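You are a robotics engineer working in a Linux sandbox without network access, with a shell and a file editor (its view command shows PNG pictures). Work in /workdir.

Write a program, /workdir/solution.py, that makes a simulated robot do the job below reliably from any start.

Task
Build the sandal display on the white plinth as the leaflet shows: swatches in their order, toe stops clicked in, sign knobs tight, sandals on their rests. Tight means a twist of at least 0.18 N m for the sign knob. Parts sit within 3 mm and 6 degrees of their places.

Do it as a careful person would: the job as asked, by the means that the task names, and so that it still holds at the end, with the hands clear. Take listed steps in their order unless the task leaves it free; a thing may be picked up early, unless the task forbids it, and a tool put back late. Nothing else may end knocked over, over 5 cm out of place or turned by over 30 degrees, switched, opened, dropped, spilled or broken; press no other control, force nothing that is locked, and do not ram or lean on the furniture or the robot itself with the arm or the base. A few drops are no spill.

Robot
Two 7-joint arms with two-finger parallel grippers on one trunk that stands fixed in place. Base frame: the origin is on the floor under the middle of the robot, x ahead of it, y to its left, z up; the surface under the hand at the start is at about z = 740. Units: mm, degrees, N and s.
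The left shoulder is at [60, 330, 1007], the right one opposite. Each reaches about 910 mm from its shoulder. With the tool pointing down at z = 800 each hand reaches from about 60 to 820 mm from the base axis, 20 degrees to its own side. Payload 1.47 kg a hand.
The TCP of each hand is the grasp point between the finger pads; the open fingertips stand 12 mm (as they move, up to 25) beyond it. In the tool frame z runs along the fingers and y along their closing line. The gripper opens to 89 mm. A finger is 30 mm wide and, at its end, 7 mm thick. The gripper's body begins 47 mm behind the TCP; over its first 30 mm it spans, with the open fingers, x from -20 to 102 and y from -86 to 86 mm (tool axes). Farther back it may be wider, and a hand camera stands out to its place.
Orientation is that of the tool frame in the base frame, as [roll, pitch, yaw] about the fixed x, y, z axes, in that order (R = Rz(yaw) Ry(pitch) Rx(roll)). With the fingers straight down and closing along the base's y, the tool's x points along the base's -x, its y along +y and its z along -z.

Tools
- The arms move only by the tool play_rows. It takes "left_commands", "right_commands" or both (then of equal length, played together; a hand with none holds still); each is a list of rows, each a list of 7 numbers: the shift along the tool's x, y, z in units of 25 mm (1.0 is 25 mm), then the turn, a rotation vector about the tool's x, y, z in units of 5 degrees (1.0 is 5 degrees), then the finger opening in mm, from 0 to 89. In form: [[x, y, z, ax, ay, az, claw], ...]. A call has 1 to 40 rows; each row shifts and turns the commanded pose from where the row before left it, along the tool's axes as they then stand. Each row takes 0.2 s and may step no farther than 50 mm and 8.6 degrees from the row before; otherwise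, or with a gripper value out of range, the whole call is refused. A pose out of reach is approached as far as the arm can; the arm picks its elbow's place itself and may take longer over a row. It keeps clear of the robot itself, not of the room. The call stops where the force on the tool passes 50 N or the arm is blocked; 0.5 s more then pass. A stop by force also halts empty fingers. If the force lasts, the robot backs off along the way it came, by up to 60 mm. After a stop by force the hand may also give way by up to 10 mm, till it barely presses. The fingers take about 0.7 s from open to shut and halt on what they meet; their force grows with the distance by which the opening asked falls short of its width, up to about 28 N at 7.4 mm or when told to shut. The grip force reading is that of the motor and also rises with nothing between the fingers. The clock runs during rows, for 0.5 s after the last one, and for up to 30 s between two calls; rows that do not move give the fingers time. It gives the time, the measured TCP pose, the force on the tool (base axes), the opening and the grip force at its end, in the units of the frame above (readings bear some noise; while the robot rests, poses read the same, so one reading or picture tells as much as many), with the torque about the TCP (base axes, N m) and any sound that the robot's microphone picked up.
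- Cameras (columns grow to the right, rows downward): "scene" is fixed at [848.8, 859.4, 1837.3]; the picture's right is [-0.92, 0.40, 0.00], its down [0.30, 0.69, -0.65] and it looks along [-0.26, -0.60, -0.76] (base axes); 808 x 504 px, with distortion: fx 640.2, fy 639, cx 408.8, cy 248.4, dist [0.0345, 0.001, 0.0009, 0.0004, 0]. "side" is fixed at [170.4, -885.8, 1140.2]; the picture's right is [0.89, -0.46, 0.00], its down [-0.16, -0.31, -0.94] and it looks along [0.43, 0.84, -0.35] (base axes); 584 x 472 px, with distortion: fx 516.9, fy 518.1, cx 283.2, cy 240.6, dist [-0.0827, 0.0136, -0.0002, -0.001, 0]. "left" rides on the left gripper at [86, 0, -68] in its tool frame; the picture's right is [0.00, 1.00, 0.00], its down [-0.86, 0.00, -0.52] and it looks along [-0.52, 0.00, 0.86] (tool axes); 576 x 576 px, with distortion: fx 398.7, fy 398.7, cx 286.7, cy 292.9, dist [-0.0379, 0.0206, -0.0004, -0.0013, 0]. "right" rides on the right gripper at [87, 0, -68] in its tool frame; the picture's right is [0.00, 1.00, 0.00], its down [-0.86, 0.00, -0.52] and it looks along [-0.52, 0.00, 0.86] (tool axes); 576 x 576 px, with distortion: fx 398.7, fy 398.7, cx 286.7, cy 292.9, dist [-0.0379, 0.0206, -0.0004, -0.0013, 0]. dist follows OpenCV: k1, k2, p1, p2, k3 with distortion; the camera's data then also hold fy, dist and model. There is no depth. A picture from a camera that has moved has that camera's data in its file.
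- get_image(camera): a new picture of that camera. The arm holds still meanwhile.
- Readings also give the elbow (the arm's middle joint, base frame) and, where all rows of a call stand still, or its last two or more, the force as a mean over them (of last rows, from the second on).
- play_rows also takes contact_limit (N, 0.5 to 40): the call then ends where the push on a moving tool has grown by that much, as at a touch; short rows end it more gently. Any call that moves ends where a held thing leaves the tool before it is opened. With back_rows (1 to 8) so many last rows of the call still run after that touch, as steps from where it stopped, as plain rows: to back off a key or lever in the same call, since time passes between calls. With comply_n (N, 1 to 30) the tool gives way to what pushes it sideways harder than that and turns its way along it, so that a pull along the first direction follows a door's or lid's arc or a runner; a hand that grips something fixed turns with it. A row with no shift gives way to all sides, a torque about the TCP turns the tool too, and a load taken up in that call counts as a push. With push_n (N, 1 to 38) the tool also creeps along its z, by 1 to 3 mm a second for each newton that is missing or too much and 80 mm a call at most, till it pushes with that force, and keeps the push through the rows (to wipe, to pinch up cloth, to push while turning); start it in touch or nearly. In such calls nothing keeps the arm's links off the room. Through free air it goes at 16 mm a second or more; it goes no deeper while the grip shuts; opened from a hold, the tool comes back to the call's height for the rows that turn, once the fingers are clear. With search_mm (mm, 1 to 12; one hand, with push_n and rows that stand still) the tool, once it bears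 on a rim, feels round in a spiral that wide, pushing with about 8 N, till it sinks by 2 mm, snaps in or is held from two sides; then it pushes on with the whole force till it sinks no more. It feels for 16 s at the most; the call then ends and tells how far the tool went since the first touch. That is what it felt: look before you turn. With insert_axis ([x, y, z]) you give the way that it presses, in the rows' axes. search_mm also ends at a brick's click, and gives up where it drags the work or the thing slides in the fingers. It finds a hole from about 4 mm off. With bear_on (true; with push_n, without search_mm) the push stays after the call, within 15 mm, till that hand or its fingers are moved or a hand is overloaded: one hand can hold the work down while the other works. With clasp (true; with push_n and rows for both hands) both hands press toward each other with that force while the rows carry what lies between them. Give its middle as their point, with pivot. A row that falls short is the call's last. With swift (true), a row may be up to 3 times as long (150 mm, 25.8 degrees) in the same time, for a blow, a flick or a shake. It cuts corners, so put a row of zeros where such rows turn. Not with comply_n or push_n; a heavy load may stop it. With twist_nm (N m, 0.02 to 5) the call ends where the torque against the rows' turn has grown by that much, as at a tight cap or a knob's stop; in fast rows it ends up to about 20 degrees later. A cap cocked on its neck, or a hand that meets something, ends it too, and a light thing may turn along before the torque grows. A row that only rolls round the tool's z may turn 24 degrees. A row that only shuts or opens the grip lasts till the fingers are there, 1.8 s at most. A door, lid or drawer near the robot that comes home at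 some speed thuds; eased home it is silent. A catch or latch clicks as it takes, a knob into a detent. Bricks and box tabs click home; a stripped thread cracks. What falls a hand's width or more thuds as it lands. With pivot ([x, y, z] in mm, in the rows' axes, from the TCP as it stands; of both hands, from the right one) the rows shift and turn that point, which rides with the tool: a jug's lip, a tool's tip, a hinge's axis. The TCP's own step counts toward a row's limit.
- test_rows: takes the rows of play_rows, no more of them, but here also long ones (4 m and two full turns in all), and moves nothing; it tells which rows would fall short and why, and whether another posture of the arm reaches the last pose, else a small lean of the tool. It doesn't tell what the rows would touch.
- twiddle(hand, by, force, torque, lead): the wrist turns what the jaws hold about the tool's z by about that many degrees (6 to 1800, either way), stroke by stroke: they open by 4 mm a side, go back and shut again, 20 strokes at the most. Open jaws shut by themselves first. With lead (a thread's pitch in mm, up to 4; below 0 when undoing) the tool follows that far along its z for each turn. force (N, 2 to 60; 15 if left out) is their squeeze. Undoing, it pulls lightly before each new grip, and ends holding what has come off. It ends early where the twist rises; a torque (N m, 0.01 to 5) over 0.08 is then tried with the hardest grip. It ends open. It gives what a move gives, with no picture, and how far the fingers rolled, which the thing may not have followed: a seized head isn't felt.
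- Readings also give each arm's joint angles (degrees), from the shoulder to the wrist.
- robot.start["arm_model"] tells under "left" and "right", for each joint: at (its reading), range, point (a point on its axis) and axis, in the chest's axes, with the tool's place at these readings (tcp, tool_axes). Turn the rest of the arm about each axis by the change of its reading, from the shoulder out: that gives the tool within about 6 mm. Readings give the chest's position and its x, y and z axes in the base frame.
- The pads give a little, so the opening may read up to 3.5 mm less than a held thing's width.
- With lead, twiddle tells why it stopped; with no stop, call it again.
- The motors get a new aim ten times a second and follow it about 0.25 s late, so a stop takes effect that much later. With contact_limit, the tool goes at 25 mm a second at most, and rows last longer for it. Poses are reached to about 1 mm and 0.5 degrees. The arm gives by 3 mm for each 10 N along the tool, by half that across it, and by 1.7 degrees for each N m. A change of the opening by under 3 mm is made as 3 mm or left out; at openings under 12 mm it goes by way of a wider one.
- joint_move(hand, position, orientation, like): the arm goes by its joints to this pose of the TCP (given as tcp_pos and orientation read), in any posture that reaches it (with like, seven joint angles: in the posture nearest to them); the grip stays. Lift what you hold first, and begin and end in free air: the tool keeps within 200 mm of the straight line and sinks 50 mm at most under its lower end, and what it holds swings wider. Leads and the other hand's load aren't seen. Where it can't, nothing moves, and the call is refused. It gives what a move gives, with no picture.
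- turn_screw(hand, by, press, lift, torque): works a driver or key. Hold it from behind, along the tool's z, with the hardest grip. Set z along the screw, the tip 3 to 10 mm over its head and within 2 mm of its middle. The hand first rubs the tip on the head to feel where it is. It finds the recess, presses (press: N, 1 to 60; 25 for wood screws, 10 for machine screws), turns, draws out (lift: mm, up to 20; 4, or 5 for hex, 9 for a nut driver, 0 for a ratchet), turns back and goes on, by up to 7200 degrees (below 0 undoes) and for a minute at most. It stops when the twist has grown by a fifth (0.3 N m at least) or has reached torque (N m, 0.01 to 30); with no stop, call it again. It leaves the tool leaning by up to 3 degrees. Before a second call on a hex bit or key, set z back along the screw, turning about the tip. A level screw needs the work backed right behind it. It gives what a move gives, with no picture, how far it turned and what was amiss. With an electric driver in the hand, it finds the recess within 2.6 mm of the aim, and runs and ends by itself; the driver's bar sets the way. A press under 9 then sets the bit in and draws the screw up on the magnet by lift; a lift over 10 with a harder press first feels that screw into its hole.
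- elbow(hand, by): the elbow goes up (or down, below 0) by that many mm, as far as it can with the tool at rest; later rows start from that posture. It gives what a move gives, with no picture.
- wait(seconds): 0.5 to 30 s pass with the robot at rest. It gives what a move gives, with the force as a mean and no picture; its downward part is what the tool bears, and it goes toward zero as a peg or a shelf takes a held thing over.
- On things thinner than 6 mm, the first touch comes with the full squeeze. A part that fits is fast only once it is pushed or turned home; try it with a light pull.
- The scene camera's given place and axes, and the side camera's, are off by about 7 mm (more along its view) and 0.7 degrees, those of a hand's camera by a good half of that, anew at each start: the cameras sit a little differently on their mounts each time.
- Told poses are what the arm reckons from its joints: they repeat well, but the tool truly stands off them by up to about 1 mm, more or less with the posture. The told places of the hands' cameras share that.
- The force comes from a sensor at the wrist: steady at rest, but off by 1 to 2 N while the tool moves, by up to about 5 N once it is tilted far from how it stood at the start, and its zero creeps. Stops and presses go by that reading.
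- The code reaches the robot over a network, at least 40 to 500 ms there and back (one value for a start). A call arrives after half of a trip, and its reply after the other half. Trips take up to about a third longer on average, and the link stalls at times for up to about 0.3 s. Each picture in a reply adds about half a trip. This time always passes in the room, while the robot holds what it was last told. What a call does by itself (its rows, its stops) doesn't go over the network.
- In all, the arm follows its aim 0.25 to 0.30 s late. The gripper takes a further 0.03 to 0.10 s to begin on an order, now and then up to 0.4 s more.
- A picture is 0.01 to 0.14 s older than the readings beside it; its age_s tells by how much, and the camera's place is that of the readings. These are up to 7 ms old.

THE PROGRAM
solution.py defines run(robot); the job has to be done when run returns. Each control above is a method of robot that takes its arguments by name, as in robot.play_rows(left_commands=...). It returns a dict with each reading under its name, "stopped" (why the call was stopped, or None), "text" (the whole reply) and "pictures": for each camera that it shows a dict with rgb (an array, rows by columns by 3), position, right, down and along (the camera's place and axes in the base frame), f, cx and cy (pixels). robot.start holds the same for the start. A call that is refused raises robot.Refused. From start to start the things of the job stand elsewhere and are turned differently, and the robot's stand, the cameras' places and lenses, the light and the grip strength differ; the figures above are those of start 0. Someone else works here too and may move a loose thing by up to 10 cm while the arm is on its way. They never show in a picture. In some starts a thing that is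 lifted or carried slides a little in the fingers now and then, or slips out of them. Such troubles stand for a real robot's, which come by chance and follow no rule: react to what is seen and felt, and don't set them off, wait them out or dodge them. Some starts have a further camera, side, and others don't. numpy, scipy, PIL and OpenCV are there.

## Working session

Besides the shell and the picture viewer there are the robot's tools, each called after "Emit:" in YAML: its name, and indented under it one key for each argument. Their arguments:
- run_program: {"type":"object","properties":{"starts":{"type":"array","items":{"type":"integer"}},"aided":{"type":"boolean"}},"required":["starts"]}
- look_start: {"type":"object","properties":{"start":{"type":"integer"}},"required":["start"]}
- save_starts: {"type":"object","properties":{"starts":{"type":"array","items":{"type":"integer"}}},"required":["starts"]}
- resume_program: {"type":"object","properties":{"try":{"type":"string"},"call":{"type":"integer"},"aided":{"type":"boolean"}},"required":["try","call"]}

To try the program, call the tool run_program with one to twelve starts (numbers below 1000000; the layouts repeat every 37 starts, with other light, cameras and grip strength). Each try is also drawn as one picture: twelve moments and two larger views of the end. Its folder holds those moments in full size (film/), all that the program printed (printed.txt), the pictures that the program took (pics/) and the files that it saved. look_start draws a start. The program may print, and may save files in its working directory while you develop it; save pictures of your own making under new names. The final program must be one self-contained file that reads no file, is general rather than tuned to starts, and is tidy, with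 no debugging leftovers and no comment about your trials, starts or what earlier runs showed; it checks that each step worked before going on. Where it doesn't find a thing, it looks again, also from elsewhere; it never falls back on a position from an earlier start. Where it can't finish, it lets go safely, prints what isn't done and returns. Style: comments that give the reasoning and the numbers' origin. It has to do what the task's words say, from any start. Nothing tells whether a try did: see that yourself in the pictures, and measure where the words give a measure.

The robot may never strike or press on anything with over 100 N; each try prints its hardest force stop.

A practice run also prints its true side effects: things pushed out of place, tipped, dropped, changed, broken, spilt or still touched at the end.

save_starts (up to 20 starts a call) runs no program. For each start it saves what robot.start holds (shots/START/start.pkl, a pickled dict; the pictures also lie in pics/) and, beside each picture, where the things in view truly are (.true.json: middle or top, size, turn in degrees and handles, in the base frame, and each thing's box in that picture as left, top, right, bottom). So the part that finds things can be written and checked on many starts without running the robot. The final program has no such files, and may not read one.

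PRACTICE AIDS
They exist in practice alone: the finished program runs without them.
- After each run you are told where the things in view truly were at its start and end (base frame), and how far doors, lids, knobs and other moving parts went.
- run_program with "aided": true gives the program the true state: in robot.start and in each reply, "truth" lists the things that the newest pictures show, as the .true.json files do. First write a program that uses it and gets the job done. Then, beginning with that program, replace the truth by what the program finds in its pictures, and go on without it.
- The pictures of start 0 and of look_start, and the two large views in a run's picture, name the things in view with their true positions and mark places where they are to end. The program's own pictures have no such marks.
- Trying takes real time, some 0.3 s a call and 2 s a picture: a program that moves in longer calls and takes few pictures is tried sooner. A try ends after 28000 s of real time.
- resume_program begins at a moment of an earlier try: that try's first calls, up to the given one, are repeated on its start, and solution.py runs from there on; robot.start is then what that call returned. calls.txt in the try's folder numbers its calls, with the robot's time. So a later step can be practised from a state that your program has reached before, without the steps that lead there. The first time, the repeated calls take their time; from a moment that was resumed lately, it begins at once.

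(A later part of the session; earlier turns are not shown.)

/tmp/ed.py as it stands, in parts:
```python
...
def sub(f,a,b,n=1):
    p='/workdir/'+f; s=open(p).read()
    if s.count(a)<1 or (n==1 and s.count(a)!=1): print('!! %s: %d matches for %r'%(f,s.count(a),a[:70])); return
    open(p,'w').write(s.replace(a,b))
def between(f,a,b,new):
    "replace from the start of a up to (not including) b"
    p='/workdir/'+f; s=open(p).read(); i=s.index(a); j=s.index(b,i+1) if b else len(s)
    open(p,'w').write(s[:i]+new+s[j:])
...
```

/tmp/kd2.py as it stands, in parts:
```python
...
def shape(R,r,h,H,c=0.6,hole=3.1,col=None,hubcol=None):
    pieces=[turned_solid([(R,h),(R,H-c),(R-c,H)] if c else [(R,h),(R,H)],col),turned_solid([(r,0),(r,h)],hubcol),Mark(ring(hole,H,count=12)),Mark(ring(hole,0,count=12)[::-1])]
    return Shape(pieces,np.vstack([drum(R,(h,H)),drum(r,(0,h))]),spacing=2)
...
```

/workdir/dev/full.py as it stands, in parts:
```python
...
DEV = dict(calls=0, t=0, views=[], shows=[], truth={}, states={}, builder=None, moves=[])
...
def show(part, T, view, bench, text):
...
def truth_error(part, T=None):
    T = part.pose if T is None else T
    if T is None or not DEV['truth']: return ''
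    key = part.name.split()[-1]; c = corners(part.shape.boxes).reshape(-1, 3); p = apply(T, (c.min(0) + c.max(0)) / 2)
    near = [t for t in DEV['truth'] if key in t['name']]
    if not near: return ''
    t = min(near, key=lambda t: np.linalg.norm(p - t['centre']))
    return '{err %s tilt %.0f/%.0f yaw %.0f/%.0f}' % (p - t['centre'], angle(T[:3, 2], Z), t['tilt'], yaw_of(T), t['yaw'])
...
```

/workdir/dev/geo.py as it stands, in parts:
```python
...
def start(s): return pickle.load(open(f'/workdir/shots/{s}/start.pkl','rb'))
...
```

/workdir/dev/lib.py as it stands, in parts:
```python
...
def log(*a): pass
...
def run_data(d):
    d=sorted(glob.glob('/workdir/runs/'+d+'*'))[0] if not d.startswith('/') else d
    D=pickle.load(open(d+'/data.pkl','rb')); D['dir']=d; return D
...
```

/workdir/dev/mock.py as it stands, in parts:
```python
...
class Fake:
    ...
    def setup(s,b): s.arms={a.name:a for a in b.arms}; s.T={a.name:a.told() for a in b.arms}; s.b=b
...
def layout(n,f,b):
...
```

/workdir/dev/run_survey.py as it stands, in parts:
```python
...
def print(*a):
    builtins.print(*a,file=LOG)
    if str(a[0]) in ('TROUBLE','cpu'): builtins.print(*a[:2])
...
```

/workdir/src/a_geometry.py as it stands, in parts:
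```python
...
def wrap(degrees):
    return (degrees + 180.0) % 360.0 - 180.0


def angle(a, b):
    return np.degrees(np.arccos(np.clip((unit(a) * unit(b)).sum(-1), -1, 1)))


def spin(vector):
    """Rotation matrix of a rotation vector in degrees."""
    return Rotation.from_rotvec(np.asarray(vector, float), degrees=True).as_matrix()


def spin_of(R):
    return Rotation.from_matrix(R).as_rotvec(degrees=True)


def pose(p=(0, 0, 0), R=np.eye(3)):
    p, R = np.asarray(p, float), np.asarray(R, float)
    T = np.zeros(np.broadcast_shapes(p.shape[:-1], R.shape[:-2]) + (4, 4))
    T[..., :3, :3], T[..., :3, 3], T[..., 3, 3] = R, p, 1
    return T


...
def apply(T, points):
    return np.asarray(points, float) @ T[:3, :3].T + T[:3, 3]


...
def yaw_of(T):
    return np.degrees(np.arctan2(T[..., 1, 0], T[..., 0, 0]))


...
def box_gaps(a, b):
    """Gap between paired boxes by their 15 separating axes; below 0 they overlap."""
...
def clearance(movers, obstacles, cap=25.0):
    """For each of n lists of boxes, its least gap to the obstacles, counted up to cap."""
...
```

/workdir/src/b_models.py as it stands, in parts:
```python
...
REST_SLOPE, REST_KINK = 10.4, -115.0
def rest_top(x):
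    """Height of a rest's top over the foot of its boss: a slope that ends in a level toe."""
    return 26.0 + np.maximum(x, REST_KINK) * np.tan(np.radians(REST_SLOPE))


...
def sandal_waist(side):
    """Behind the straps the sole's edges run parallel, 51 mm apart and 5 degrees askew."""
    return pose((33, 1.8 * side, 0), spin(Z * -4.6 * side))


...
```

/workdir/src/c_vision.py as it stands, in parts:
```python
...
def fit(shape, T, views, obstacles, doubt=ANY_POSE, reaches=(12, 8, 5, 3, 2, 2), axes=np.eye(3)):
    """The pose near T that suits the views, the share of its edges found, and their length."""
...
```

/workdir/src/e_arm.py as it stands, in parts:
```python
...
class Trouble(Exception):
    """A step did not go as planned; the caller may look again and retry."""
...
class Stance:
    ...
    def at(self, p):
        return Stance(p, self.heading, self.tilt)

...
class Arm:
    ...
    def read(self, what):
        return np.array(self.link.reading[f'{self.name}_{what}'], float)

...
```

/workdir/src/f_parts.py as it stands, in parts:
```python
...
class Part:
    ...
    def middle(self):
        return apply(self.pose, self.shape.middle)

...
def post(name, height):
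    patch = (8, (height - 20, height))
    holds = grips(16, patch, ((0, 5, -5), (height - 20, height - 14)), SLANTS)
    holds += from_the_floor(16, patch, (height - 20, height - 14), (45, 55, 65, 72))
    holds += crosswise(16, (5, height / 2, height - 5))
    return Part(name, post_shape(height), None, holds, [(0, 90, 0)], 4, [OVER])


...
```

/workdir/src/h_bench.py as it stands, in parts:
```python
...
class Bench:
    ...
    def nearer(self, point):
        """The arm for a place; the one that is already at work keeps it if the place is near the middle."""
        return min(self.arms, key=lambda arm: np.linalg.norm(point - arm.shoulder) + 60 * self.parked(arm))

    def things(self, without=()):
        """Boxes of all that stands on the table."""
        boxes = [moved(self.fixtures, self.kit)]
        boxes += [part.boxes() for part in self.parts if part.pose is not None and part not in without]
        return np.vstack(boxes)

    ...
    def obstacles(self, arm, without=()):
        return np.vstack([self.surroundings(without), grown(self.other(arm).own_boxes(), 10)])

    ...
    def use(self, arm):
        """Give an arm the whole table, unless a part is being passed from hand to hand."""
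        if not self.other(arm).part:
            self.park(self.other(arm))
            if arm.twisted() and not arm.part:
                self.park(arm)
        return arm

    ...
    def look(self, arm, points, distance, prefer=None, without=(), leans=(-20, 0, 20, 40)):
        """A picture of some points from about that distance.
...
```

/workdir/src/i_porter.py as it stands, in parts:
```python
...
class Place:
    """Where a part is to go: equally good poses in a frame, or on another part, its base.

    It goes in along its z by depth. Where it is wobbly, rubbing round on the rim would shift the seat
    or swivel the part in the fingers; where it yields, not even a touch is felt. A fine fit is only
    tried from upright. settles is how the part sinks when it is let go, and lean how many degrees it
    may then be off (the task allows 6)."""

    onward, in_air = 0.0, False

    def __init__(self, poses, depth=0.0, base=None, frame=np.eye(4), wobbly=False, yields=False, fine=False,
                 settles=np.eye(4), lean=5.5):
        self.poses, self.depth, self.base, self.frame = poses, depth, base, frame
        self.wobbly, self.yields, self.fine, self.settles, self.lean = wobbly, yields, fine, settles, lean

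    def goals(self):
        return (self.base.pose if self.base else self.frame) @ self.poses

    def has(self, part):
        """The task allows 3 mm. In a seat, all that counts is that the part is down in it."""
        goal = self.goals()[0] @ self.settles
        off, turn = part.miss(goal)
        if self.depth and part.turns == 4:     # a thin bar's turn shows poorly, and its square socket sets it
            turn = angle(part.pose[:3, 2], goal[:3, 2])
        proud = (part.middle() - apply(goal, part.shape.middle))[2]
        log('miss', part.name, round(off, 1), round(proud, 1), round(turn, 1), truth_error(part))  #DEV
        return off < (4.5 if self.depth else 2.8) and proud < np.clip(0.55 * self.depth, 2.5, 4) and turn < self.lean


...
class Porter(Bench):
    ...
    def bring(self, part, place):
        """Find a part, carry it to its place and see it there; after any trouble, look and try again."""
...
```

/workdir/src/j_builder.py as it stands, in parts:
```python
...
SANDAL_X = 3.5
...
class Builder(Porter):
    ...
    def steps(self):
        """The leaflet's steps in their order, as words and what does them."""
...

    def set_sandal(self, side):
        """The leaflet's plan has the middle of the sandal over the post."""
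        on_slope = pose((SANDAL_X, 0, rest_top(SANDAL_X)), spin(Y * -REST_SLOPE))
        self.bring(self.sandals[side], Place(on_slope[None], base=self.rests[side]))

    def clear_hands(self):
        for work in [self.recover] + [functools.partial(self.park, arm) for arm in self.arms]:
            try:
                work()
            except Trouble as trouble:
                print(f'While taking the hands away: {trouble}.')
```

View /workdir/v/s.png

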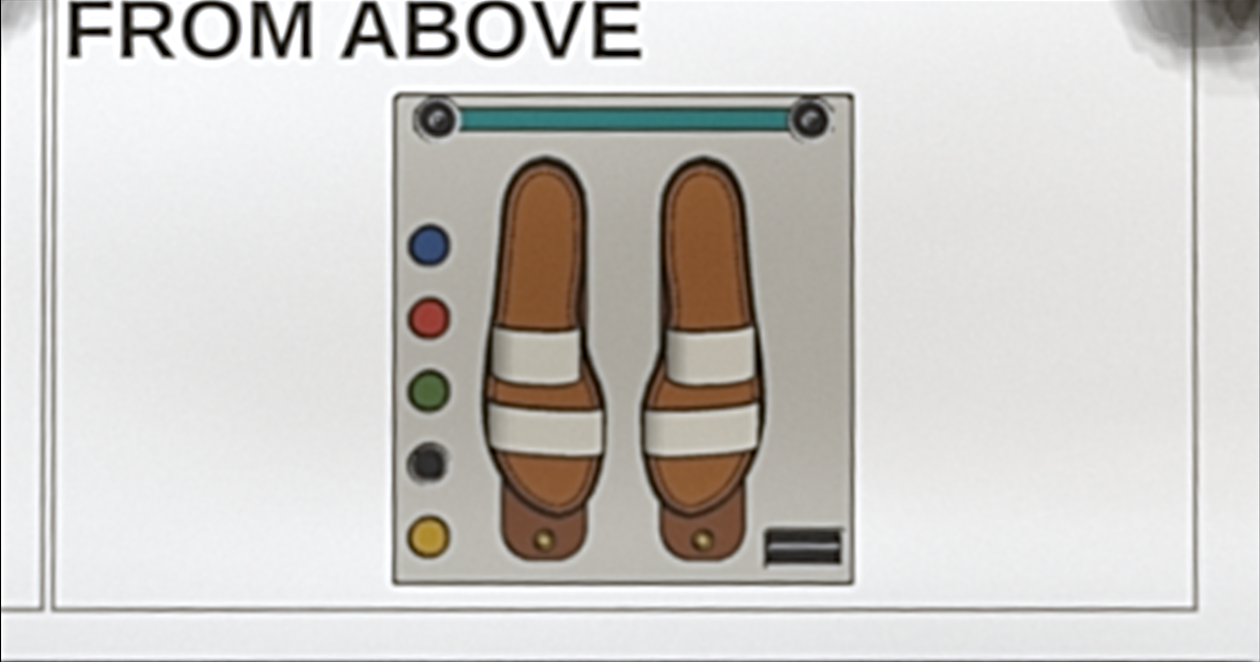

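```bash
cd /workdir; cat > /tmp/sst.py <<'EOF'
exec(open('/workdir/dev/lib.py').read())
import re
rows={1:[],-1:[]}
for run in sorted(glob.glob('/workdir/runs/03[0-9]_*')+glob.glob('/workdir/runs/041_*')):
    if not os.path.exists(run+'/data.pkl'): continue
    try: D=run_data(run)
    except Exception: continue
    L=open(run+'/log.txt').read().split('\n')
    for side,w in ((1,'left'),(-1,'right')):
        seat=False
        for i,l in enumerate(L):
            if 'gripped '+w+' sandal' in l: seat=True; g=l
            if seat and 'confirm '+w+' sandal' in l:
                seat=False; c=int(l.split()[0]); tr=[v for v in D['views'] if v['call']==c]
                if not tr or not tr[0]['truth']: continue
                tr=tr[0]['truth']; kit=D['final']['kit']
                def get(n): 
                    x=[t for t in tr if n in t['name'] and 20<side*(t['centre'][1]-kit[1,3])<80]; return x[0] if x else None
                s,r=get('sandal'),get('rest')
                if not s: continue
                nums=[np.array(x.split(),float) for x in re.findall(r'\[([^\]]*)\]',l)]
                st=D['final']['parts'][w+' shoe rest']['pose']
                ks=np.array(s['centre'])-kit[:3,3]-(0,50*side,0); kr=np.array(r['centre'])-kit[:3,3]-(0,50*side,0) if r else None
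                print(run[-12:],w[0],'true',ks[:2],'yaw',s['yaw'],'rest',None if kr is None else (kr[:2],r['yaw']),'seen shift',nums[0],nums[1][2],'w',g.split()[5],'believed rest y,yaw',round(st[1,3]-kit[1,3]-50*side,1),round(yaw_of(st),1))
                rows[side].append([*ks[:2],wrap(s['yaw']-180),*nums[0][:2],nums[1][2]])
for s in rows: print(s,np.median(rows[s],0),np.std(rows[s],0))
EOF
python /tmp/sst.py | cut -c1-190
```

```text
030_start223 l true [-6.45 -1.69] yaw 179.0 rest (array([-22.45,  -0.69]), -180.0) seen shift [ 1.1 -1.3 -0.1] -0.3 w 50.4 believed rest y,yaw -1.1 -0.2
030_start223 r true [-6.45 -0.69] yaw -179.0 rest (array([-23.45,  -0.69]), -180.0) seen shift [ 0.4  1.1 -0.1] 0.6 w 50.0 believed rest y,yaw -0.4 0.0
030_start224 l true [-7.52 -0.31] yaw 180.0 rest (array([-22.52,  -0.31]), -180.0) seen shift [-0.1 -0.1  0.1] -0.3 w 49.6 believed rest y,yaw -0.6 0.1
030_start224 r true [-8.52  0.69] yaw -179.0 rest (array([-23.52,  -0.31]), -180.0) seen shift [-0.2 -0.  -0. ] 0.5 w 49.6 believed rest y,yaw 0.1 0.1
030_start245 r true [-8.1  -0.09] yaw -179.0 rest (array([-24.1 ,   0.91]), 180.0) seen shift [-0.6  1.2 -0.1] 0.5 w 49.6 believed rest y,yaw -0.6 -0.3
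030_start255 l true [-6.76  1.01] yaw 179.0 rest (array([-22.76,   0.01]), 180.0) seen shift [0.3 0.1 0. ] -0.2 w 50.7 believed rest y,yaw 0.7 0.1
030_start255 r true [-7.76  0.01] yaw -179.0 rest (array([-23.76,   0.01]), -180.0) seen shift [ 0.4 -0.5 -0. ] 0.0 w 50.7 believed rest y,yaw 0.2 0.2
032_start272 l true [-5.56  0.85] yaw 180.0 rest (array([-22.56,  -1.15]), 180.0) seen shift [ 0.2 -0.2  0.1] -0.2 w 50.1 believed rest y,yaw -0.2 -0.1
032_start272 r true [-6.56  0.85] yaw -179.0 rest (array([-23.56,  -0.15]), 180.0) seen shift [ 0.9  0.6 -0.1] 0.4 w 50.1 believed rest y,yaw 0.1 -0.2
032_start277 l true [-6.34 -2.19] yaw 180.0 rest (array([-23.34,  -0.19]), -180.0) seen shift [ 0.9 -1.9 -0.1] -0.2 w 50.4 believed rest y,yaw -0.6 0.2
032_start277 r true [-7.34  0.81] yaw -180.0 rest (array([-24.34,  -0.19]), 180.0) seen shift [ 1.2  1.3 -0.1] 0.2 w 50.4 believed rest y,yaw -0.2 0.1
032_start281 l true [-5.76 -1.26] yaw 180.0 rest (array([-22.76,  -0.26]), 180.0) seen shift [ 1.3 -1.3 -0.1] 0.2 w 50.5 believed rest y,yaw -0.1 -0.0
032_start281 r true [-7.76  0.74] yaw -180.0 rest (array([-23.76,  -0.26]), -180.0) seen shift [ 0.2  1.2 -0. ] -0.1 w 50.2 believed rest y,yaw -0.2 0.0
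032_start283 l true [-7.16 -0.07] yaw 180.0 rest (array([-23.16,   0.93]), -180.0) seen shift [ 0.4 -0.1  0. ] -0.2 w 50.4 believed rest y,yaw 0.8 0.1
032_start283 r true [-8.16 -0.07] yaw 180.0 rest (array([-24.16,  -0.07]), -180.0) seen shift [ 0.4  0.  -0.1] -0.3 w 50.4 believed rest y,yaw -0.3 -0.2
032_start293 l true [-6.02 -2.41] yaw 179.0 rest (array([-23.02,  -0.41]), -180.0) seen shift [ 0.7 -1.6 -0.1] -0.6 w 50.0 believed rest y,yaw -0.4 0.2
032_start293 r true [-8.02  0.59] yaw -179.0 rest (array([-24.02,  -0.41]), 180.0) seen shift [ 0.2  2.  -0.1] 0.5 w 50.0 believed rest y,yaw 0.2 0.2
032_start294 l true [-6.88 -0.68] yaw 180.0 rest (array([-22.88,   0.32]), 180.0) seen shift [ 0.8 -1.4 -0.1] -0.1 w 49.7 believed rest y,yaw 0.4 0.3
032_start294 r true [-7.88 -0.68] yaw -180.0 rest (array([-23.88,  -0.68]), 180.0) seen shift [ 0.4 -0.1 -0.2] -0.0 w 49.1 believed rest y,yaw -0.6 0.2
037_start299 l true [-7.29  0.11] yaw 179.0 rest (array([-22.29,   0.11]), 180.0) seen shift [ 0.  -0.3 -0. ] -0.7 w 50.0 believed rest y,yaw 0.7 0.2
037_start299 r true [-7.29 -0.89] yaw 180.0 rest (array([-23.29,   0.11]), 180.0) seen shift [ 0.6  0.1 -0.1] -0.5 w 50.0 believed rest y,yaw -0.2 0.2
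037_start301 l true [-7.02 -0.96] yaw 180.0 rest (array([-23.02,   0.04]), 180.0) seen shift [ 0.7 -1.  -0.1] 0.1 w 49.6 believed rest y,yaw 0.5 0.2
037_start301 r true [-8.02  1.04] yaw -179.0 rest (array([-24.02,   0.04]), 180.0) seen shift [ 0.1  1.  -0. ] 0.1 w 49.6 believed rest y,yaw 0.2 0.2
037_start302 l true [-7.95  0.74] yaw 180.0 rest (array([-23.95,  -0.26]), -180.0) seen shift [0.1 0.4 0. ] -0.3 w 50.0 believed rest y,yaw 0.3 0.2
037_start302 r true [-8.95 -0.26] yaw -179.0 rest (array([-23.95,  -0.26]), -180.0) seen shift [-0.2  0.7 -0.1] -0.1 w 50.4 believed rest y,yaw -0.5 0.5
037_start304 l true [-6.19  0.19] yaw 179.0 rest (array([-23.19,   1.19]), -180.0) seen shift [ 1.2 -0.8  0.1] -0.5 w 50.0 believed rest y,yaw 0.2 -0.2
037_start304 r true [-8.19  0.19] yaw -179.0 rest (array([-24.19,   0.19]), -180.0) seen shift [-0.2  0.4 -0. ] 0.2 w 49.6 believed rest y,yaw -0.2 -0.1
037_start305 l true [-7.41 -0.49] yaw 180.0 rest (array([-23.41,   0.51]), -180.0) seen shift [-0.3 -0.6 -0. ] 0.0 w 49.6 believed rest y,yaw -0.4 -0.2
037_start305 r true [-7.41  0.51] yaw -179.0 rest (array([-24.41,   0.51]), -180.0) seen shift [ 0.5  1.4 -0.1] 0.4 w 49.9 believed rest y,yaw -0.8 -0.1
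037_start306 l true [-7.13 -1.95] yaw 179.0 rest (array([-24.13,   0.05]), 180.0) seen shift [ 0.2 -1.7 -0. ] -0.6 w 50.6 believed rest y,yaw -0.5 -0.1
037_start306 r true [-8.13  0.05] yaw 180.0 rest (array([-26.13,   1.05]), 180.0) seen shift [ 0.2  0.6 -0.1] -0.4 w 50.6 believed rest y,yaw -0.5 -0.3
037_start310 l true [-7.2  -0.46] yaw -180.0 rest (array([-23.2 ,   0.54]), -180.0) seen shift [ 0.6 -0.3  0. ] 0.6 w 49.2 believed rest y,yaw 0.5 0.1
037_start310 r true [-8.2  -0.46] yaw -179.0 rest (array([-24.2 ,   0.54]), -180.0) seen shift [ 0.7 -1.  -0.4] 0.2 w 49.5 believed rest y,yaw 0.5 -0.0
037_start312 l true [-5.91 -1.29] yaw 180.0 rest (array([-22.91,   0.71]), 180.0) seen shift [ 1.2 -1.3 -0.1] -0.2 w 49.6 believed rest y,yaw -0.2 0.1
037_start312 r true [-6.91  0.71] yaw -179.0 rest (array([-23.91,   0.71]), -180.0) seen shift [ 0.4 -0.2 -0.1] 0.1 w 49.6 believed rest y,yaw -0.2 -0.1
038_start315 l true [-6.23 -0.39] yaw -180.0 rest (array([-23.23,  -0.39]), 180.0) seen shift [ 0.5 -0.2 -0. ] 0.3 w 50.4 believed rest y,yaw 0.3 0.2
038_start315 r true [-8.23 -1.39] yaw -180.0 rest (array([-24.23,  -0.39]), -180.0) seen shift [ 0.3  0.  -0.2] -0.1 w 50.4 believed rest y,yaw -0.3 0.1
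038_start317 l true [-6.14 -1.05] yaw 180.0 rest (array([-23.14,  -0.05]), -180.0) seen shift [ 0.8 -1.  -0. ] -0.5 w 50.4 believed rest y,yaw 0.1 0.4
038_start317 r true [-6.14  0.95] yaw -180.0 rest (array([-23.14,  -0.05]), -180.0) seen shift [ 0.8  1.5 -0.1] -0.4 w 50.4 believed rest y,yaw 0.7 0.7
038_start318 l true [-7.9   0.77] yaw -180.0 rest (array([-23.9 ,   0.77]), -180.0) seen shift [ 0.6 -0.1 -0.2] 0.5 w 50.0 believed rest y,yaw 0.4 0.0
038_start318 r true [-8.9   0.77] yaw -180.0 rest (array([-24.9 ,   0.77]), -180.0) seen shift [ 0.4 -0.5 -0.1] 0.0 w 50.0 believed rest y,yaw 0.6 0.0
038_start319 l true [-7.37 -1.25] yaw -179.0 rest (array([-23.37,   0.75]), 180.0) seen shift [ 0.6 -1.5 -0. ] 0.7 w 49.5 believed rest y,yaw 0.6 0.1
038_start319 r true [-8.37  0.75] yaw -180.0 rest (array([-24.37,   0.75]), -180.0) seen shift [ 0.7  1.  -0.1] 0.1 w 50.0 believed rest y,yaw 0.1 -0.0
038_start320 l true [-6.43 -0.04] yaw 179.0 rest (array([-23.43,  -0.04]), -180.0) seen shift [ 1.  -0.2 -0.1] -0.6 w 49.9 believed rest y,yaw -0.1 0.1
038_start320 r true [-7.43 -1.04] yaw -179.0 rest (array([-24.43,  -0.04]), 180.0) seen shift [ 0.2 -0.  -0.1] 0.0 w 49.7 believed rest y,yaw 0.1 0.2
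038_start321 l true [-5.89  0.76] yaw 180.0 rest (array([-22.89,  -0.24]), 180.0) seen shift [ 0.6 -0.6  0. ] 0.3 w 49.6 believed rest y,yaw 0.2 -0.1
038_start321 r true [-7.89  0.76] yaw -179.0 rest (array([-23.89,  -0.24]), -180.0) seen shift [ 0.1 -0.1 -0. ] 0.2 w 50.0 believed rest y,yaw -0.4 -0.2
038_start323 l true [-8.03 -1.42] yaw 179.0 rest (array([-23.03,  -0.42]), -180.0) seen shift [-0.3 -0.8 -0.1] -0.6 w 50.4 believed rest y,yaw 0.4 0.2
038_start323 r true [-7.03 -0.42] yaw -179.0 rest (array([-24.03,  -0.42]), -180.0) seen shift [ 0.8  0.8 -0.1] 0.4 w 49.9 believed rest y,yaw 0.1 0.1
038_start324 l true [-7.22 -1.15] yaw 179.0 rest (array([-23.22,  -1.15]), 180.0) seen shift [ 0.9 -0.9 -0.2] -0.8 w 49.9 believed rest y,yaw 0.4 0.0
038_start324 r true [-8.22  0.85] yaw -179.0 rest (array([-24.22,  -0.15]), -180.0) seen shift [ 0.1  1.6 -0.1] 0.4 w 49.9 believed rest y,yaw 0.9 0.1
041_start326 l true [-7.07 -1.47] yaw 180.0 rest (array([-23.07,  -0.47]), 180.0) seen shift [ 0.7 -1.4  0. ] -0.3 w 49.7 believed rest y,yaw -0.0 0.2
041_start326 r true [-7.07  1.53] yaw -180.0 rest (array([-24.07,   0.53]), -180.0) seen shift [ 1.   1.1 -0.2] -0.1 w 49.7 believed rest y,yaw 0.0 -0.1
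041_start340 l true [-5.71 -1.31] yaw 179.0 rest (array([-22.71,  -0.31]), -180.0) seen shift [ 1.1 -1.3 -0.2] -0.2 w 50.5 believed rest y,yaw -0.7 -0.2
041_start340 r true [-8.71  0.69] yaw -179.0 rest (array([-23.71,  -0.31]), -180.0) seen shift [-0.1  1.4 -0.1] 0.2 w 50.5 believed rest y,yaw 0.4 0.3
041_start341 l true [-4.91 -0.84] yaw 179.0 rest (array([-22.91,  -0.84]), 180.0) seen shift [ 1.7 -0.9  0. ] -0.2 w 49.6 believed rest y,yaw -0.4 -0.1
041_start341 r true [-11.91   1.16] yaw -179.0 rest (array([-23.91,   3.16]), 180.0) seen shift [-3.8  2.3 -0.4] 1.3 w 49.6 believed rest y,yaw -0.9 -0.0
041_start341 r true [-7.91  0.16] yaw -180.0 rest (array([-23.91,   4.16]), 180.0) seen shift [-0.3  1.5 -0.1] 0.3 w 49.6 believed rest y,yaw -0.9 -0.0
041_start342 l true [-6.41  0.43] yaw 179.0 rest (array([-23.41,   0.43]), 180.0) seen shift [ 1.3 -0.9 -0.2] -0.4 w 50.0 believed rest y,yaw -0.2 -0.1
041_start342 r true [-8.41  1.43] yaw 180.0 rest (array([-24.41,   1.43]), -180.0) seen shift [ 0.1  0.3 -0.1] -0.5 w 50.0 believed rest y,yaw 0.0 -0.1
041_start343 l true [-7.57  1.57] yaw 180.0 rest (array([-23.57,   0.57]), 180.0) seen shift [ 0.2 -0.5 -0.1] -0.2 w 50.4 believed rest y,yaw 0.8 0.1
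041_start343 r true [-7.57  0.57] yaw -180.0 rest (array([-24.57,   0.57]), -180.0) seen shift [ 0.8  0.  -0.2] -0.1 w 50.4 believed rest y,yaw -0.7 -0.2
041_start344 l true [-8.05 -0.98] yaw -180.0 rest (array([-23.05,   0.02]), 180.0) seen shift [ 0.2 -0.8  0. ] 0.3 w 50.0 believed rest y,yaw 0.5 0.2
041_start344 r true [-7.05 -1.98] yaw -180.0 rest (array([-24.05,  -0.98]), -180.0) seen shift [ 0.9 -0.5 -0.2] -0.2 w 50.4 believed rest y,yaw -0.7 0.2
1 [-6.88 -0.68  0.    0.6  -0.8  -0.2 ] [0.8  1.   0.54 0.49 0.58 0.38]
-1 [-7.91  0.57  1.    0.4   0.6   0.1 ] [0.98 0.81 0.5  0.82 0.79 0.36]
```

```bash
cd /workdir; grep -n "def box_gaps" -B2 -A60 src/a_geometry.py; grep -n "def room" -A32 src/e_arm.py; cat dev/mock.py | cut -c1-200
```

```text
105-
106-
107:def box_gaps(a, b):
108-    """Gap between paired boxes by their 15 separating axes; below 0 they overlap."""
109-    R = a[:, 2:] @ np.swapaxes(b[:, 2:], 1, 2)
110-    t = np.einsum('nij,nj->ni', a[:, 2:], b[:, 0] - a[:, 0])
111-    size, ha, hb = np.abs(R), a[:, 1], b[:, 1]
112-    faces_a = np.abs(t) - ha - np.einsum('nij,nj->ni', size, hb)
113-    faces_b = np.abs(np.einsum('nij,ni->nj', R, t)) - hb - np.einsum('nij,ni->nj', size, ha)
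114-    i, j = [1, 2, 0], [2, 0, 1]
115-    edges = (np.abs(t[:, j, None] * R[:, i] - t[:, i, None] * R[:, j])
116-             - ha[:, i, None] * size[:, j] - ha[:, j, None] * size[:, i]
117-             - hb[:, None, i] * size[:, :, j] - hb[:, None, j] * size[:, :, i])
118-    sine = np.sqrt(np.maximum(1 - R * R, 1e-9))
119-    edges = np.where(sine > 0.05, edges / sine, -np.inf)
120-    return np.maximum(np.maximum(faces_a.max(1), faces_b.max(1)), edges.max((1, 2)))
121-
122-
123-def clearance(movers, obstacles, cap=25.0):
124-    """For each of n lists of boxes, its least gap to the obstacles, counted up to cap."""
125-    out = np.full(len(movers), float(cap))
126-    if not len(movers) or not len(obstacles):
127-        return out
128-    flat = movers.reshape(-1, 5, 3)
129-    span, reach = (np.einsum('ni,nij->nj', b[:, 1], np.abs(b[:, 2:])) for b in (flat, obstacles))
130-    near = np.ones((len(flat), len(obstacles)), bool)
131-    for k in range(3):
132-        near &= np.abs(flat[:, None, 0, k] - obstacles[:, 0, k]) < span[:, None, k] + reach[:, k] + cap
133-    i, j = np.nonzero(near)
134-    for at in range(0, len(i), 50000):
135-        part = slice(at, at + 50000)
136-        np.minimum.at(out, i[part] // movers.shape[1], box_gaps(flat[i[part]], obstacles[j[part]]))
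137-    return out
138-
139-
140-def ray_lengths(origins, directions, boxes):
141-    """How many times its direction vector each ray runs till it meets a box (inf if never)."""
142-    if not len(boxes):
143-        return np.full(len(directions), np.inf)
144-    axes = boxes[:, 2:].reshape(-1, 3).T
145-    start = (np.atleast_2d(origins) @ axes).reshape(-1, len(boxes), 3)
146-    start = start - np.einsum('kij,kj->ki', boxes[:, 2:], boxes[:, 0])
147-    step = (directions @ axes).reshape(-1, len(boxes), 3)
148-    step = np.where(np.abs(step) < 1e-9, 1e-9, step)
149-    middle, half = -start / step, boxes[:, 1] / np.abs(step)
150-    enter, leave = (middle - half).max(2), (middle + half).min(2)
151-    return np.where((enter < leave) & (leave > 0), np.maximum(enter, 0), np.inf).min(1)
152-
140:    def room(self, poses, hand, obstacles):
141-        """Clearance and strain of the arm with these hand boxes at each of the poses."""
142-        posture = Posture(self.shoulder, poses)
143-        boxes = np.concatenate([moved(hand, poses), posture.boxes()[:, None]], axis=1)
144-        return clearance(boxes, obstacles), posture.strain()
145-
146-    def route(self, start, goal, leaving, arriving, obstacles):
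147-        """The lowest free way: out of the one place, across, and into the other. None if there is none.
148-
149-        leaving and arriving are the hand's boxes; the fingers may move after the way's first leg.
150-        Low ways keep a drop harmless. Across, 12 mm of room allow for corners that the arm cuts."""
151-        def free(a, b, need=12.0, hand=arriving):
152-            gaps, strain = self.room(a.poses_to(b, 15, 5), hand, obstacles)
153-            return gaps.min() >= need and np.isfinite(strain).all()
154-
155-        def exits(end, height, hand):
156-            rise = height - end.p[2]
157-            if rise < 1:
158-                return [end]
159-            here = end.poses_to(end, 1, 1)
160-            need = min(4.0, self.room(here, hand, obstacles)[0][0] - 0.5)
161-            inward = unit((self.shoulder - end.p) * (1, 1, 0))
162-            ways = [Z, here[0, :3, 2] / min(here[0, 2, 2], -0.4), Z + 0.6 * inward, Z + 1.5 * inward]
163-            tops = (end.at(end.p + rise * way) for way in ways)
164-            return [top for top in tops if free(end, top, need, hand)][:2]
165-
166-        if self.room(start.poses_to(start, 1, 1), arriving, obstacles)[0][0] > 4 and free(start, goal):
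167-            return [start, start, goal]
168-        base = max(start.p[2], goal.p[2])
169-        for height in base + np.array([0, 20, 45, 75, 110, 150, 200, 260, 320]):
170-            entries = exits(goal, height, arriving)
171-            for a in exits(start, height, leaving) if entries else ():
172-                if self.room(a.poses_to(a, 1, 1), arriving, obstacles)[0][0] < 4:
"kinematic mock: runs the planner over the saved layouts without the simulator"
exec(open('/workdir/dev/lib.py').read())
import time,traceback
VERB=os.environ.get('V')
def log(*a):
    if VERB or (a[0] in ('TROUBLE','stroke','  click poses') and 'NOMAIN' not in globals()): print('   ',*a)
class Refused(Exception): pass
class Fake:
    Refused=Refused
    def __init__(s,n):
        s.start=pickle.load(open(f'/workdir/shots/{n}/start.pkl','rb')); s.r=dict(s.start); s.t=0; s.calls=0
    def setup(s,b): s.arms={a.name:a for a in b.arms}; s.T={a.name:a.told() for a in b.arms}; s.b=b
    def walk(s,h,rows):
        T=s.T[h]; out=[]
        for r in rows:
            T=T@pose(np.array(r[:3])*25,spin(np.array(r[3:6])*5)); out.append(T)
        return np.array(out)
    def test_rows(s,**k):
        (key,rows),=k.items(); h=key.split('_')[0]; s.calls+=1
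        if len(rows)>40: raise Refused('long')
        P=Posture(s.arms[h].shoulder,s.walk(h,rows))
        return dict(text='ok' if np.isfinite(P.strain()).all() else 'fall short')
    def play_rows(s,**k):
        s.calls+=1; n=0; s.r['text']=''; s.r['stopped']=None
        if len([h for h in s.T if h+'_commands' in k])==2:
            assert len(k['left_commands'])==len(k['right_commands']); s.r['text']='heard: snap'
        for h in s.T:
            rows=k.get(h+'_commands')
            if rows is None: continue
            R=np.array(rows); f=3 if k.get('swift') else 1
            assert 1<=len(rows)<=40 and np.linalg.norm(R[:,:3],axis=1).max()<=2*f and np.linalg.norm(R[:,3:6],axis=1).max()<=1.72*f,(R,)
            T=s.T[h]=s.walk(h,rows)[-1]; a=s.arms[h]; P=Posture(a.shoulder,T[None]); n=len(rows)
            j=list(s.r[h+'_joint angles']); j[6]=P.roll[0]*a.roll_sign
            s.r.update({h+'_tcp_pos':T[:3,3].tolist(),h+'_orientation':Rotation.from_matrix(T[:3,:3]).as_euler('xyz',degrees=True).tolist(),h+'_joint angles':j,h+'_elbow':P.elbow[0].tolist(),h+'_gripp
        s.t+=0.2*n+0.8; s.r['t']=s.t; return dict(s.r)
    def elbow(s,**k): return dict(s.r)
    knob=False
Arm.holds=lambda s:True
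Bench.snap=lambda s,a:type('V',(),dict(others=np.zeros((0,5,3)),tool=a.tool(),camera=a.tool()@CAMERA))()
Bench.confirm=lambda s,*a,**k:True
Bench.check_plinth=lambda s:np.eye(4)
Porter.toe_height=lambda s,*a:0
Builder.ticket_lean=lambda s:0
def _sp(s,side):
    part=s.poles[side]; T=s.kit@pose((POLE_X,side*POLE_Y,0)); points=apply(T,[Z*ROD_TOP,Z*(SIGN_Z-40)]); arm=s.use(s.nearer(points[0])); out=[]
    for slant in (X,-side*Y):
        v=s.look(arm,points,230,lambda sight,tools:0.4*angle(sight,0.7*slant-Z),[part,s.sign],leans=(-35,-20,0,20,40,55)); out.append((v.camera[:3,2].round(2),round(np.linalg.norm(v.camera[:3,3]-point
    print('   sight',side,arm.name,out)
    return POLE_X,side*POLE_Y,0
Builder.sight_pole=_sp
Arm.play_clear=Arm.play
Porter.check_hold=lambda s,*a:True
def _loc(s,p): v=[]; s.close_look(p,v); s.close_look(p,v); p.sure=True
Bench.locate=_loc
def _t(s,p):
    a,T,st=s.stroke_for(p); p.pose=shifted(p.pose,Z*-6)
Builder.tighten=_t
def layout(n,f,b):
    T={}
    for x in glob.glob(f'/workdir/shots/{n}/pics/*.true.json'):
        for t in json.load(open(x))['things']: T[(t['name'],tuple(t['centre']))]=t
    T=list(T.values()); sp=[t for t in T if t['name']=='sign pole' and t['centre'][1]>0][0]
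    b.kit=pose((sp['centre'][0]-75,sp['centre'][1]-410,765)); b.unseen=b.unseen[:0]; b.order=list(PRINTED)
    b.leaflet=grown(moved(leaflet_shape().boxes,pose((240,48,-25))),5)
    b.ticket.pose=b.kit@pose((-143.3,407,-13),spin(Y*3))
    for side in SIDES:
        b.posts[side].pose=b.kit@pose((20,side*RACK_Y,-14)); b.poles[side].pose=b.kit@pose((75,side*RACK_Y,-14)); b.stops[side].pose=b.kit@pose((-35,side*RACK_Y,6))
        b.rests[side].pose=b.kit@pose((-9.5,side*325,-3.4),spin(Y*-3)); b.knobs[side].pose=b.kit@pose((-190,side*350,-25))
    for p in b.parts: p.sure=p.pose is not None
    def put(p,t,yaw,tilt=np.eye(3)): p.pose=levelled(pose(t['centre'],tilt@spin(Z*yaw))@pose(-p.shape.middle),p)
    for t in T:
        k=apply(inverse(b.kit),t['centre']); out=X*np.sign(k[0]) if abs(k[0]-10)-179>abs(k[1])-439 else Y*np.sign(k[1])
        if 'swatch' in t['name']:
            p=b.swatches[t['name'].split()[0]]; put(p,t,0,spin(np.cross(Z,out)*t['tilt']))
            low=apply(p.pose,p.shape.vertices)[:,2].min(); p.pose[2,3]+=max(0,740-low)
        if 'holder' in t['name']:
            b.holder.pose=pose(t['centre'],spin(Z*(t['yaw']+90))@spin(Y*t['tilt']))@pose(-b.holder.shape.middle)
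        if 'sandal' in t['name']: put(b.sandals[int(np.sign(k[1]))],t,t['yaw']+180)
        if t['name']=='display sign': b.sign.pose=pose(t['centre'],spin(Z*(t['yaw']+90))@spin(Y*t['tilt']))@pose(-b.sign.shape.middle)
    for k,p in enumerate(b.parts):
        if p.pose is None: print('   unseen',p.name); p.pose=b.kit@pose((120+3*k,-200-9*k,-16))
for n in map(int,sys.argv[1:] if 'NOMAIN' not in globals() else []):
    f=Fake(n); b=Builder(f); f.setup(b); layout(n,f,b); t0=time.time(); picks=[]
    pk=b.pick
    def pick(e): picks.append(e.part.name.split()[-2][:2]+e.part.name.split()[-1][:2]+e.arm.name[0].upper() if ' ' in e.part.name else e.part.name[:3]); pk(e)
    b.pick=pick
    for words,work in b.steps()[1:]:
        try: work()
        except Trouble as e: print('   FAILED',words,e)
    print(n,b.kit[:2,3],'cpu %.0f t %.0f calls %d'%(time.time()-t0,f.t,f.calls),len(picks),' '.join(picks),flush=True)
```

```bash
cd /workdir; cat > /tmp/mem.py <<'EOF'
import sys,tracemalloc,resource
NOMAIN=1
exec(open('/workdir/dev/mock.py').read())
for n in map(int,sys.argv[1:]):
    f=Fake(n); b=Builder(f); f.setup(b); layout(n,f,b); tracemalloc.start(); out=[]; t0=time.time()
    for words,work in b.steps()[1:9]:
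        tracemalloc.reset_peak(); work(); out.append(round(tracemalloc.get_traced_memory()[1]/1e6))
    print(n,out,'rss',resource.getrusage(0).ru_maxrss//1000,'t',round(time.time()-t0))
EOF
python /tmp/mem.py 20
```

```text
20 [174, 185, 193, 198, 202, 791, 2, 11] rss 930 t 37
```

```bash
cd /workdir; cat /tmp/ed.py; cat > /tmp/e2.py <<'EOF'
exec(open('/tmp/ed.py').read())
A='/workdir/src/a_geometry.py'
sub(A,'''        return out
    flat = movers.reshape(-1, 5, 3)
''','''        return out
    if len(movers) > 500:                      # a few at a time, to keep the tables of pairs small
        return np.hstack([clearance(movers[at:at + 500], obstacles, cap) for at in range(0, len(movers), 500)])
    flat = movers.reshape(-1, 5, 3)
''')
sub(A,'''    for at in range(0, len(i), 50000):
        part = slice(at, at + 50000)
        np.minimum.at(out, i[part] // movers.shape[1], box_gaps(flat[i[part]], obstacles[j[part]]))
''','''    np.minimum.at(out, i // movers.shape[1], box_gaps(flat[i], obstacles[j]))
''')
EOF
python /tmp/e2.py; python /tmp/mem.py 20
```

```text
import sys
def sub(f,a,b,n=1):
    p='/workdir/'+f; s=open(p).read()
    if s.count(a)<1 or (n==1 and s.count(a)!=1): print('!! %s: %d matches for %r'%(f,s.count(a),a[:70])); return
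    open(p,'w').write(s.replace(a,b))
def between(f,a,b,new):
    "replace from the start of a up to (not including) b"
    p='/workdir/'+f; s=open(p).read(); i=s.index(a); j=s.index(b,i+1) if b else len(s)
    open(p,'w').write(s[:i]+new+s[j:])
B,C,Dd,Ee,F,H,I,J=['src/'+x+'.py' for x in 'b_models c_vision d_body e_arm f_parts h_bench i_porter j_builder'.split()]
20 [174, 185, 193, 198, 202, 791, 2, 11] rss 931 t 40Traceback (most recent call last):
  File "/tmp/e2.py", line 3, in <module>
    sub(A,'''        return out
    ~~~^^^^^^^^^^^^^^^^^^^^^^^^
        flat = movers.reshape(-1, 5, 3)
        ^^^^^^^^^^^^^^^^^^^^^^^^^^^^^^^
    ...<3 lines>...
        flat = movers.reshape(-1, 5, 3)
        ^^^^^^^^^^^^^^^^^^^^^^^^^^^^^^^
    ''')
    ^^^^
  File "<string>", line 3, in sub
FileNotFoundError: [Errno 2] No such file or directory: '/workdir//workdir/src/a_geometry.py'
```

```bash
cd /workdir; sed -i "s#A='/workdir/src/a_geometry.py'#A='src/a_geometry.py'#" /tmp/e2.py; python /tmp/e2.py; python /tmp/mem.py 20
```

```text
20 [38, 36, 38, 39, 39, 135, 2, 11] rss 280 t 27
```

```bash
cd /workdir; cat > /tmp/e3.py <<'EOF'
exec(open('/tmp/ed.py').read())
sub(B,"pose((33, 1.8 * side, 0), spin(Z * -4.6 * side))","pose((33, 2.5 * side, 0), spin(Z * -4.4 * side))")
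sub(B,"51 mm apart and 5 degrees askew","51 mm apart and some 4 degrees askew")
between(J,"    def set_sandal(self, side):","    def clear_hands",'''    def set_sandal(self, side):
        """The leaflet's plan has the middle of the sandal over the post.

        No seat guides it, so it is set down anew unless it is measured to be well within the 3 mm allowed."""
        part, base = self.sandals[side], self.rests[side]
        place = Place(pose((SANDAL_X, 0, rest_top(SANDAL_X)), spin(Y * -REST_SLOPE))[None], base=base)
        for place.within in (2.0, 2.0, 2.4, 2.8):
            self.bring(part, place)
            self.sight_sandal(part, base)
            if place.has(part):
                return
        raise Trouble(f'the {part.name} does not come to lie straight on its rest')

    def sight_sandal(self, part, base):
        """A rest may rock aside under its sandal, so both are fitted to the same two pictures, one from each side."""
        points = apply(base.pose, [(-135, 0, 5), (0, 0, 26), (110, 0, 50)])
        arm = self.use(self.nearer(part.middle()))
        views = [self.look(arm, points, 280, lambda sight, tools: 0.4 * angle(sight, 0.2 * X + 0.6 * slant - Z),
                           [part, base], leans=(-35, -20, 0, 20, 40)) for slant in (Y, -Y)]
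        for thing, doubt in ((base, (2, 3, 0.5, 2, 0.7, 3)), (part, (4, 4, 1, 2, 1, 3))):
            T, share, _ = fit(thing.shape, thing.pose, views, self.things([thing]), doubt, (8, 5, 3, 2, 2))
            log('sight', thing.name, share, (T - thing.pose)[:3, 3], spin_of(T[:3, :3] @ thing.pose[:3, :3].T), truth_error(thing, T), [view.camera[:3, 2] for view in views])  #DEV
            for view in views: show(thing, T, view, self, 'sight %.2f' % share)  #DEV
            if share > thing.proof:
                thing.pose = T
            elif thing is part:
                raise Trouble(f'the {part.name} is no longer on its rest')

''')
sub(I,"    onward, in_air = 0.0, False\n","    onward, in_air = 0.0, False\n    within = 2.8                               # mm, where there is no seat\n")
sub(I,"off < (4.5 if self.depth else 2.8) and","off < (4.5 if self.depth else self.within) and")
EOF
python /tmp/e3.py; grep -n "def has" -A10 src/i_porter.py; cat mk.sh; tail -22 dev/full.py | cut -c1-200 | head -12
```

```text
31:    def has(self, part):
32-        """The task allows 3 mm. In a seat, all that counts is that the part is down in it."""
33-        goal = self.goals()[0] @ self.settles
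34-        off, turn = part.miss(goal)
35-        if self.depth and part.turns == 4:     # a thin bar's turn shows poorly, and its square socket sets it
36-            turn = angle(part.pose[:3, 2], goal[:3, 2])
37-        proud = (part.middle() - apply(goal, part.shape.middle))[2]
38-        log('miss', part.name, round(off, 1), round(proud, 1), round(turn, 1), truth_error(part))  #DEV
39-        return off < (4.5 if self.depth else self.within) and proud < np.clip(0.55 * self.depth, 2.5, 4) and turn < self.lean
40-
41-
#!/bin/bash
# mk.sh            final build (no #DEV lines)
# mk.sh dev [last [run-folder step]]   development build
cd /workdir
if [ "$1" = dev ]; then
  cat src/[0a-y]_*.py dev/full.py > solution.py
  [ -n "$2" ] && [ "$2" != all ] && echo "LAST = $2" >> solution.py
  [ -n "$3" ] && python - "$3" "$4" <<'PY'
import pickle,sys,zlib,base64
D=pickle.load(open('runs/%s/data.pkl'%sys.argv[1],'rb')); k=int(sys.argv[2]); s=D['states'][k]
open('solution.py','a').write('RESUME = %r\n'%base64.b64encode(zlib.compress(pickle.dumps((k,s,D['start'])))).decode())
print('resume at call',s['call'])
PY
else
  cat src/[0a-z]_*.py | grep -v '#DEV$' > solution.py
fi
python -m py_compile solution.py && wc -l solution.py
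DROPS = {}
_play = Arm.play
def dropping_play(arm, rows, **options):
    name = arm.part.name if arm.part else None
    if name in DROPS and not options and np.abs(np.array(rows)[:, :6]).sum() > 0:
        if DROPS[name] < len(rows):
            k = DROPS.pop(name); wide = min(arm.span + 22, 89)
            rows = rows[:k] + [[*r[:6], wide] for r in rows[k:k + 2]] + [[0] * 6 + [wide]] * 2 + [[0] * 7] * 3
            reply = _play(arm, rows); log('DROPPED', name, apply(inverse(DEV['builder'].kit), apply(arm.tool() @ arm.held, arm.part.shape.middle)))
            return dict(reply, stopped='the held thing left the tool')
        DROPS[name] -= len(rows)
    return _play(arm, rows, **options)
```

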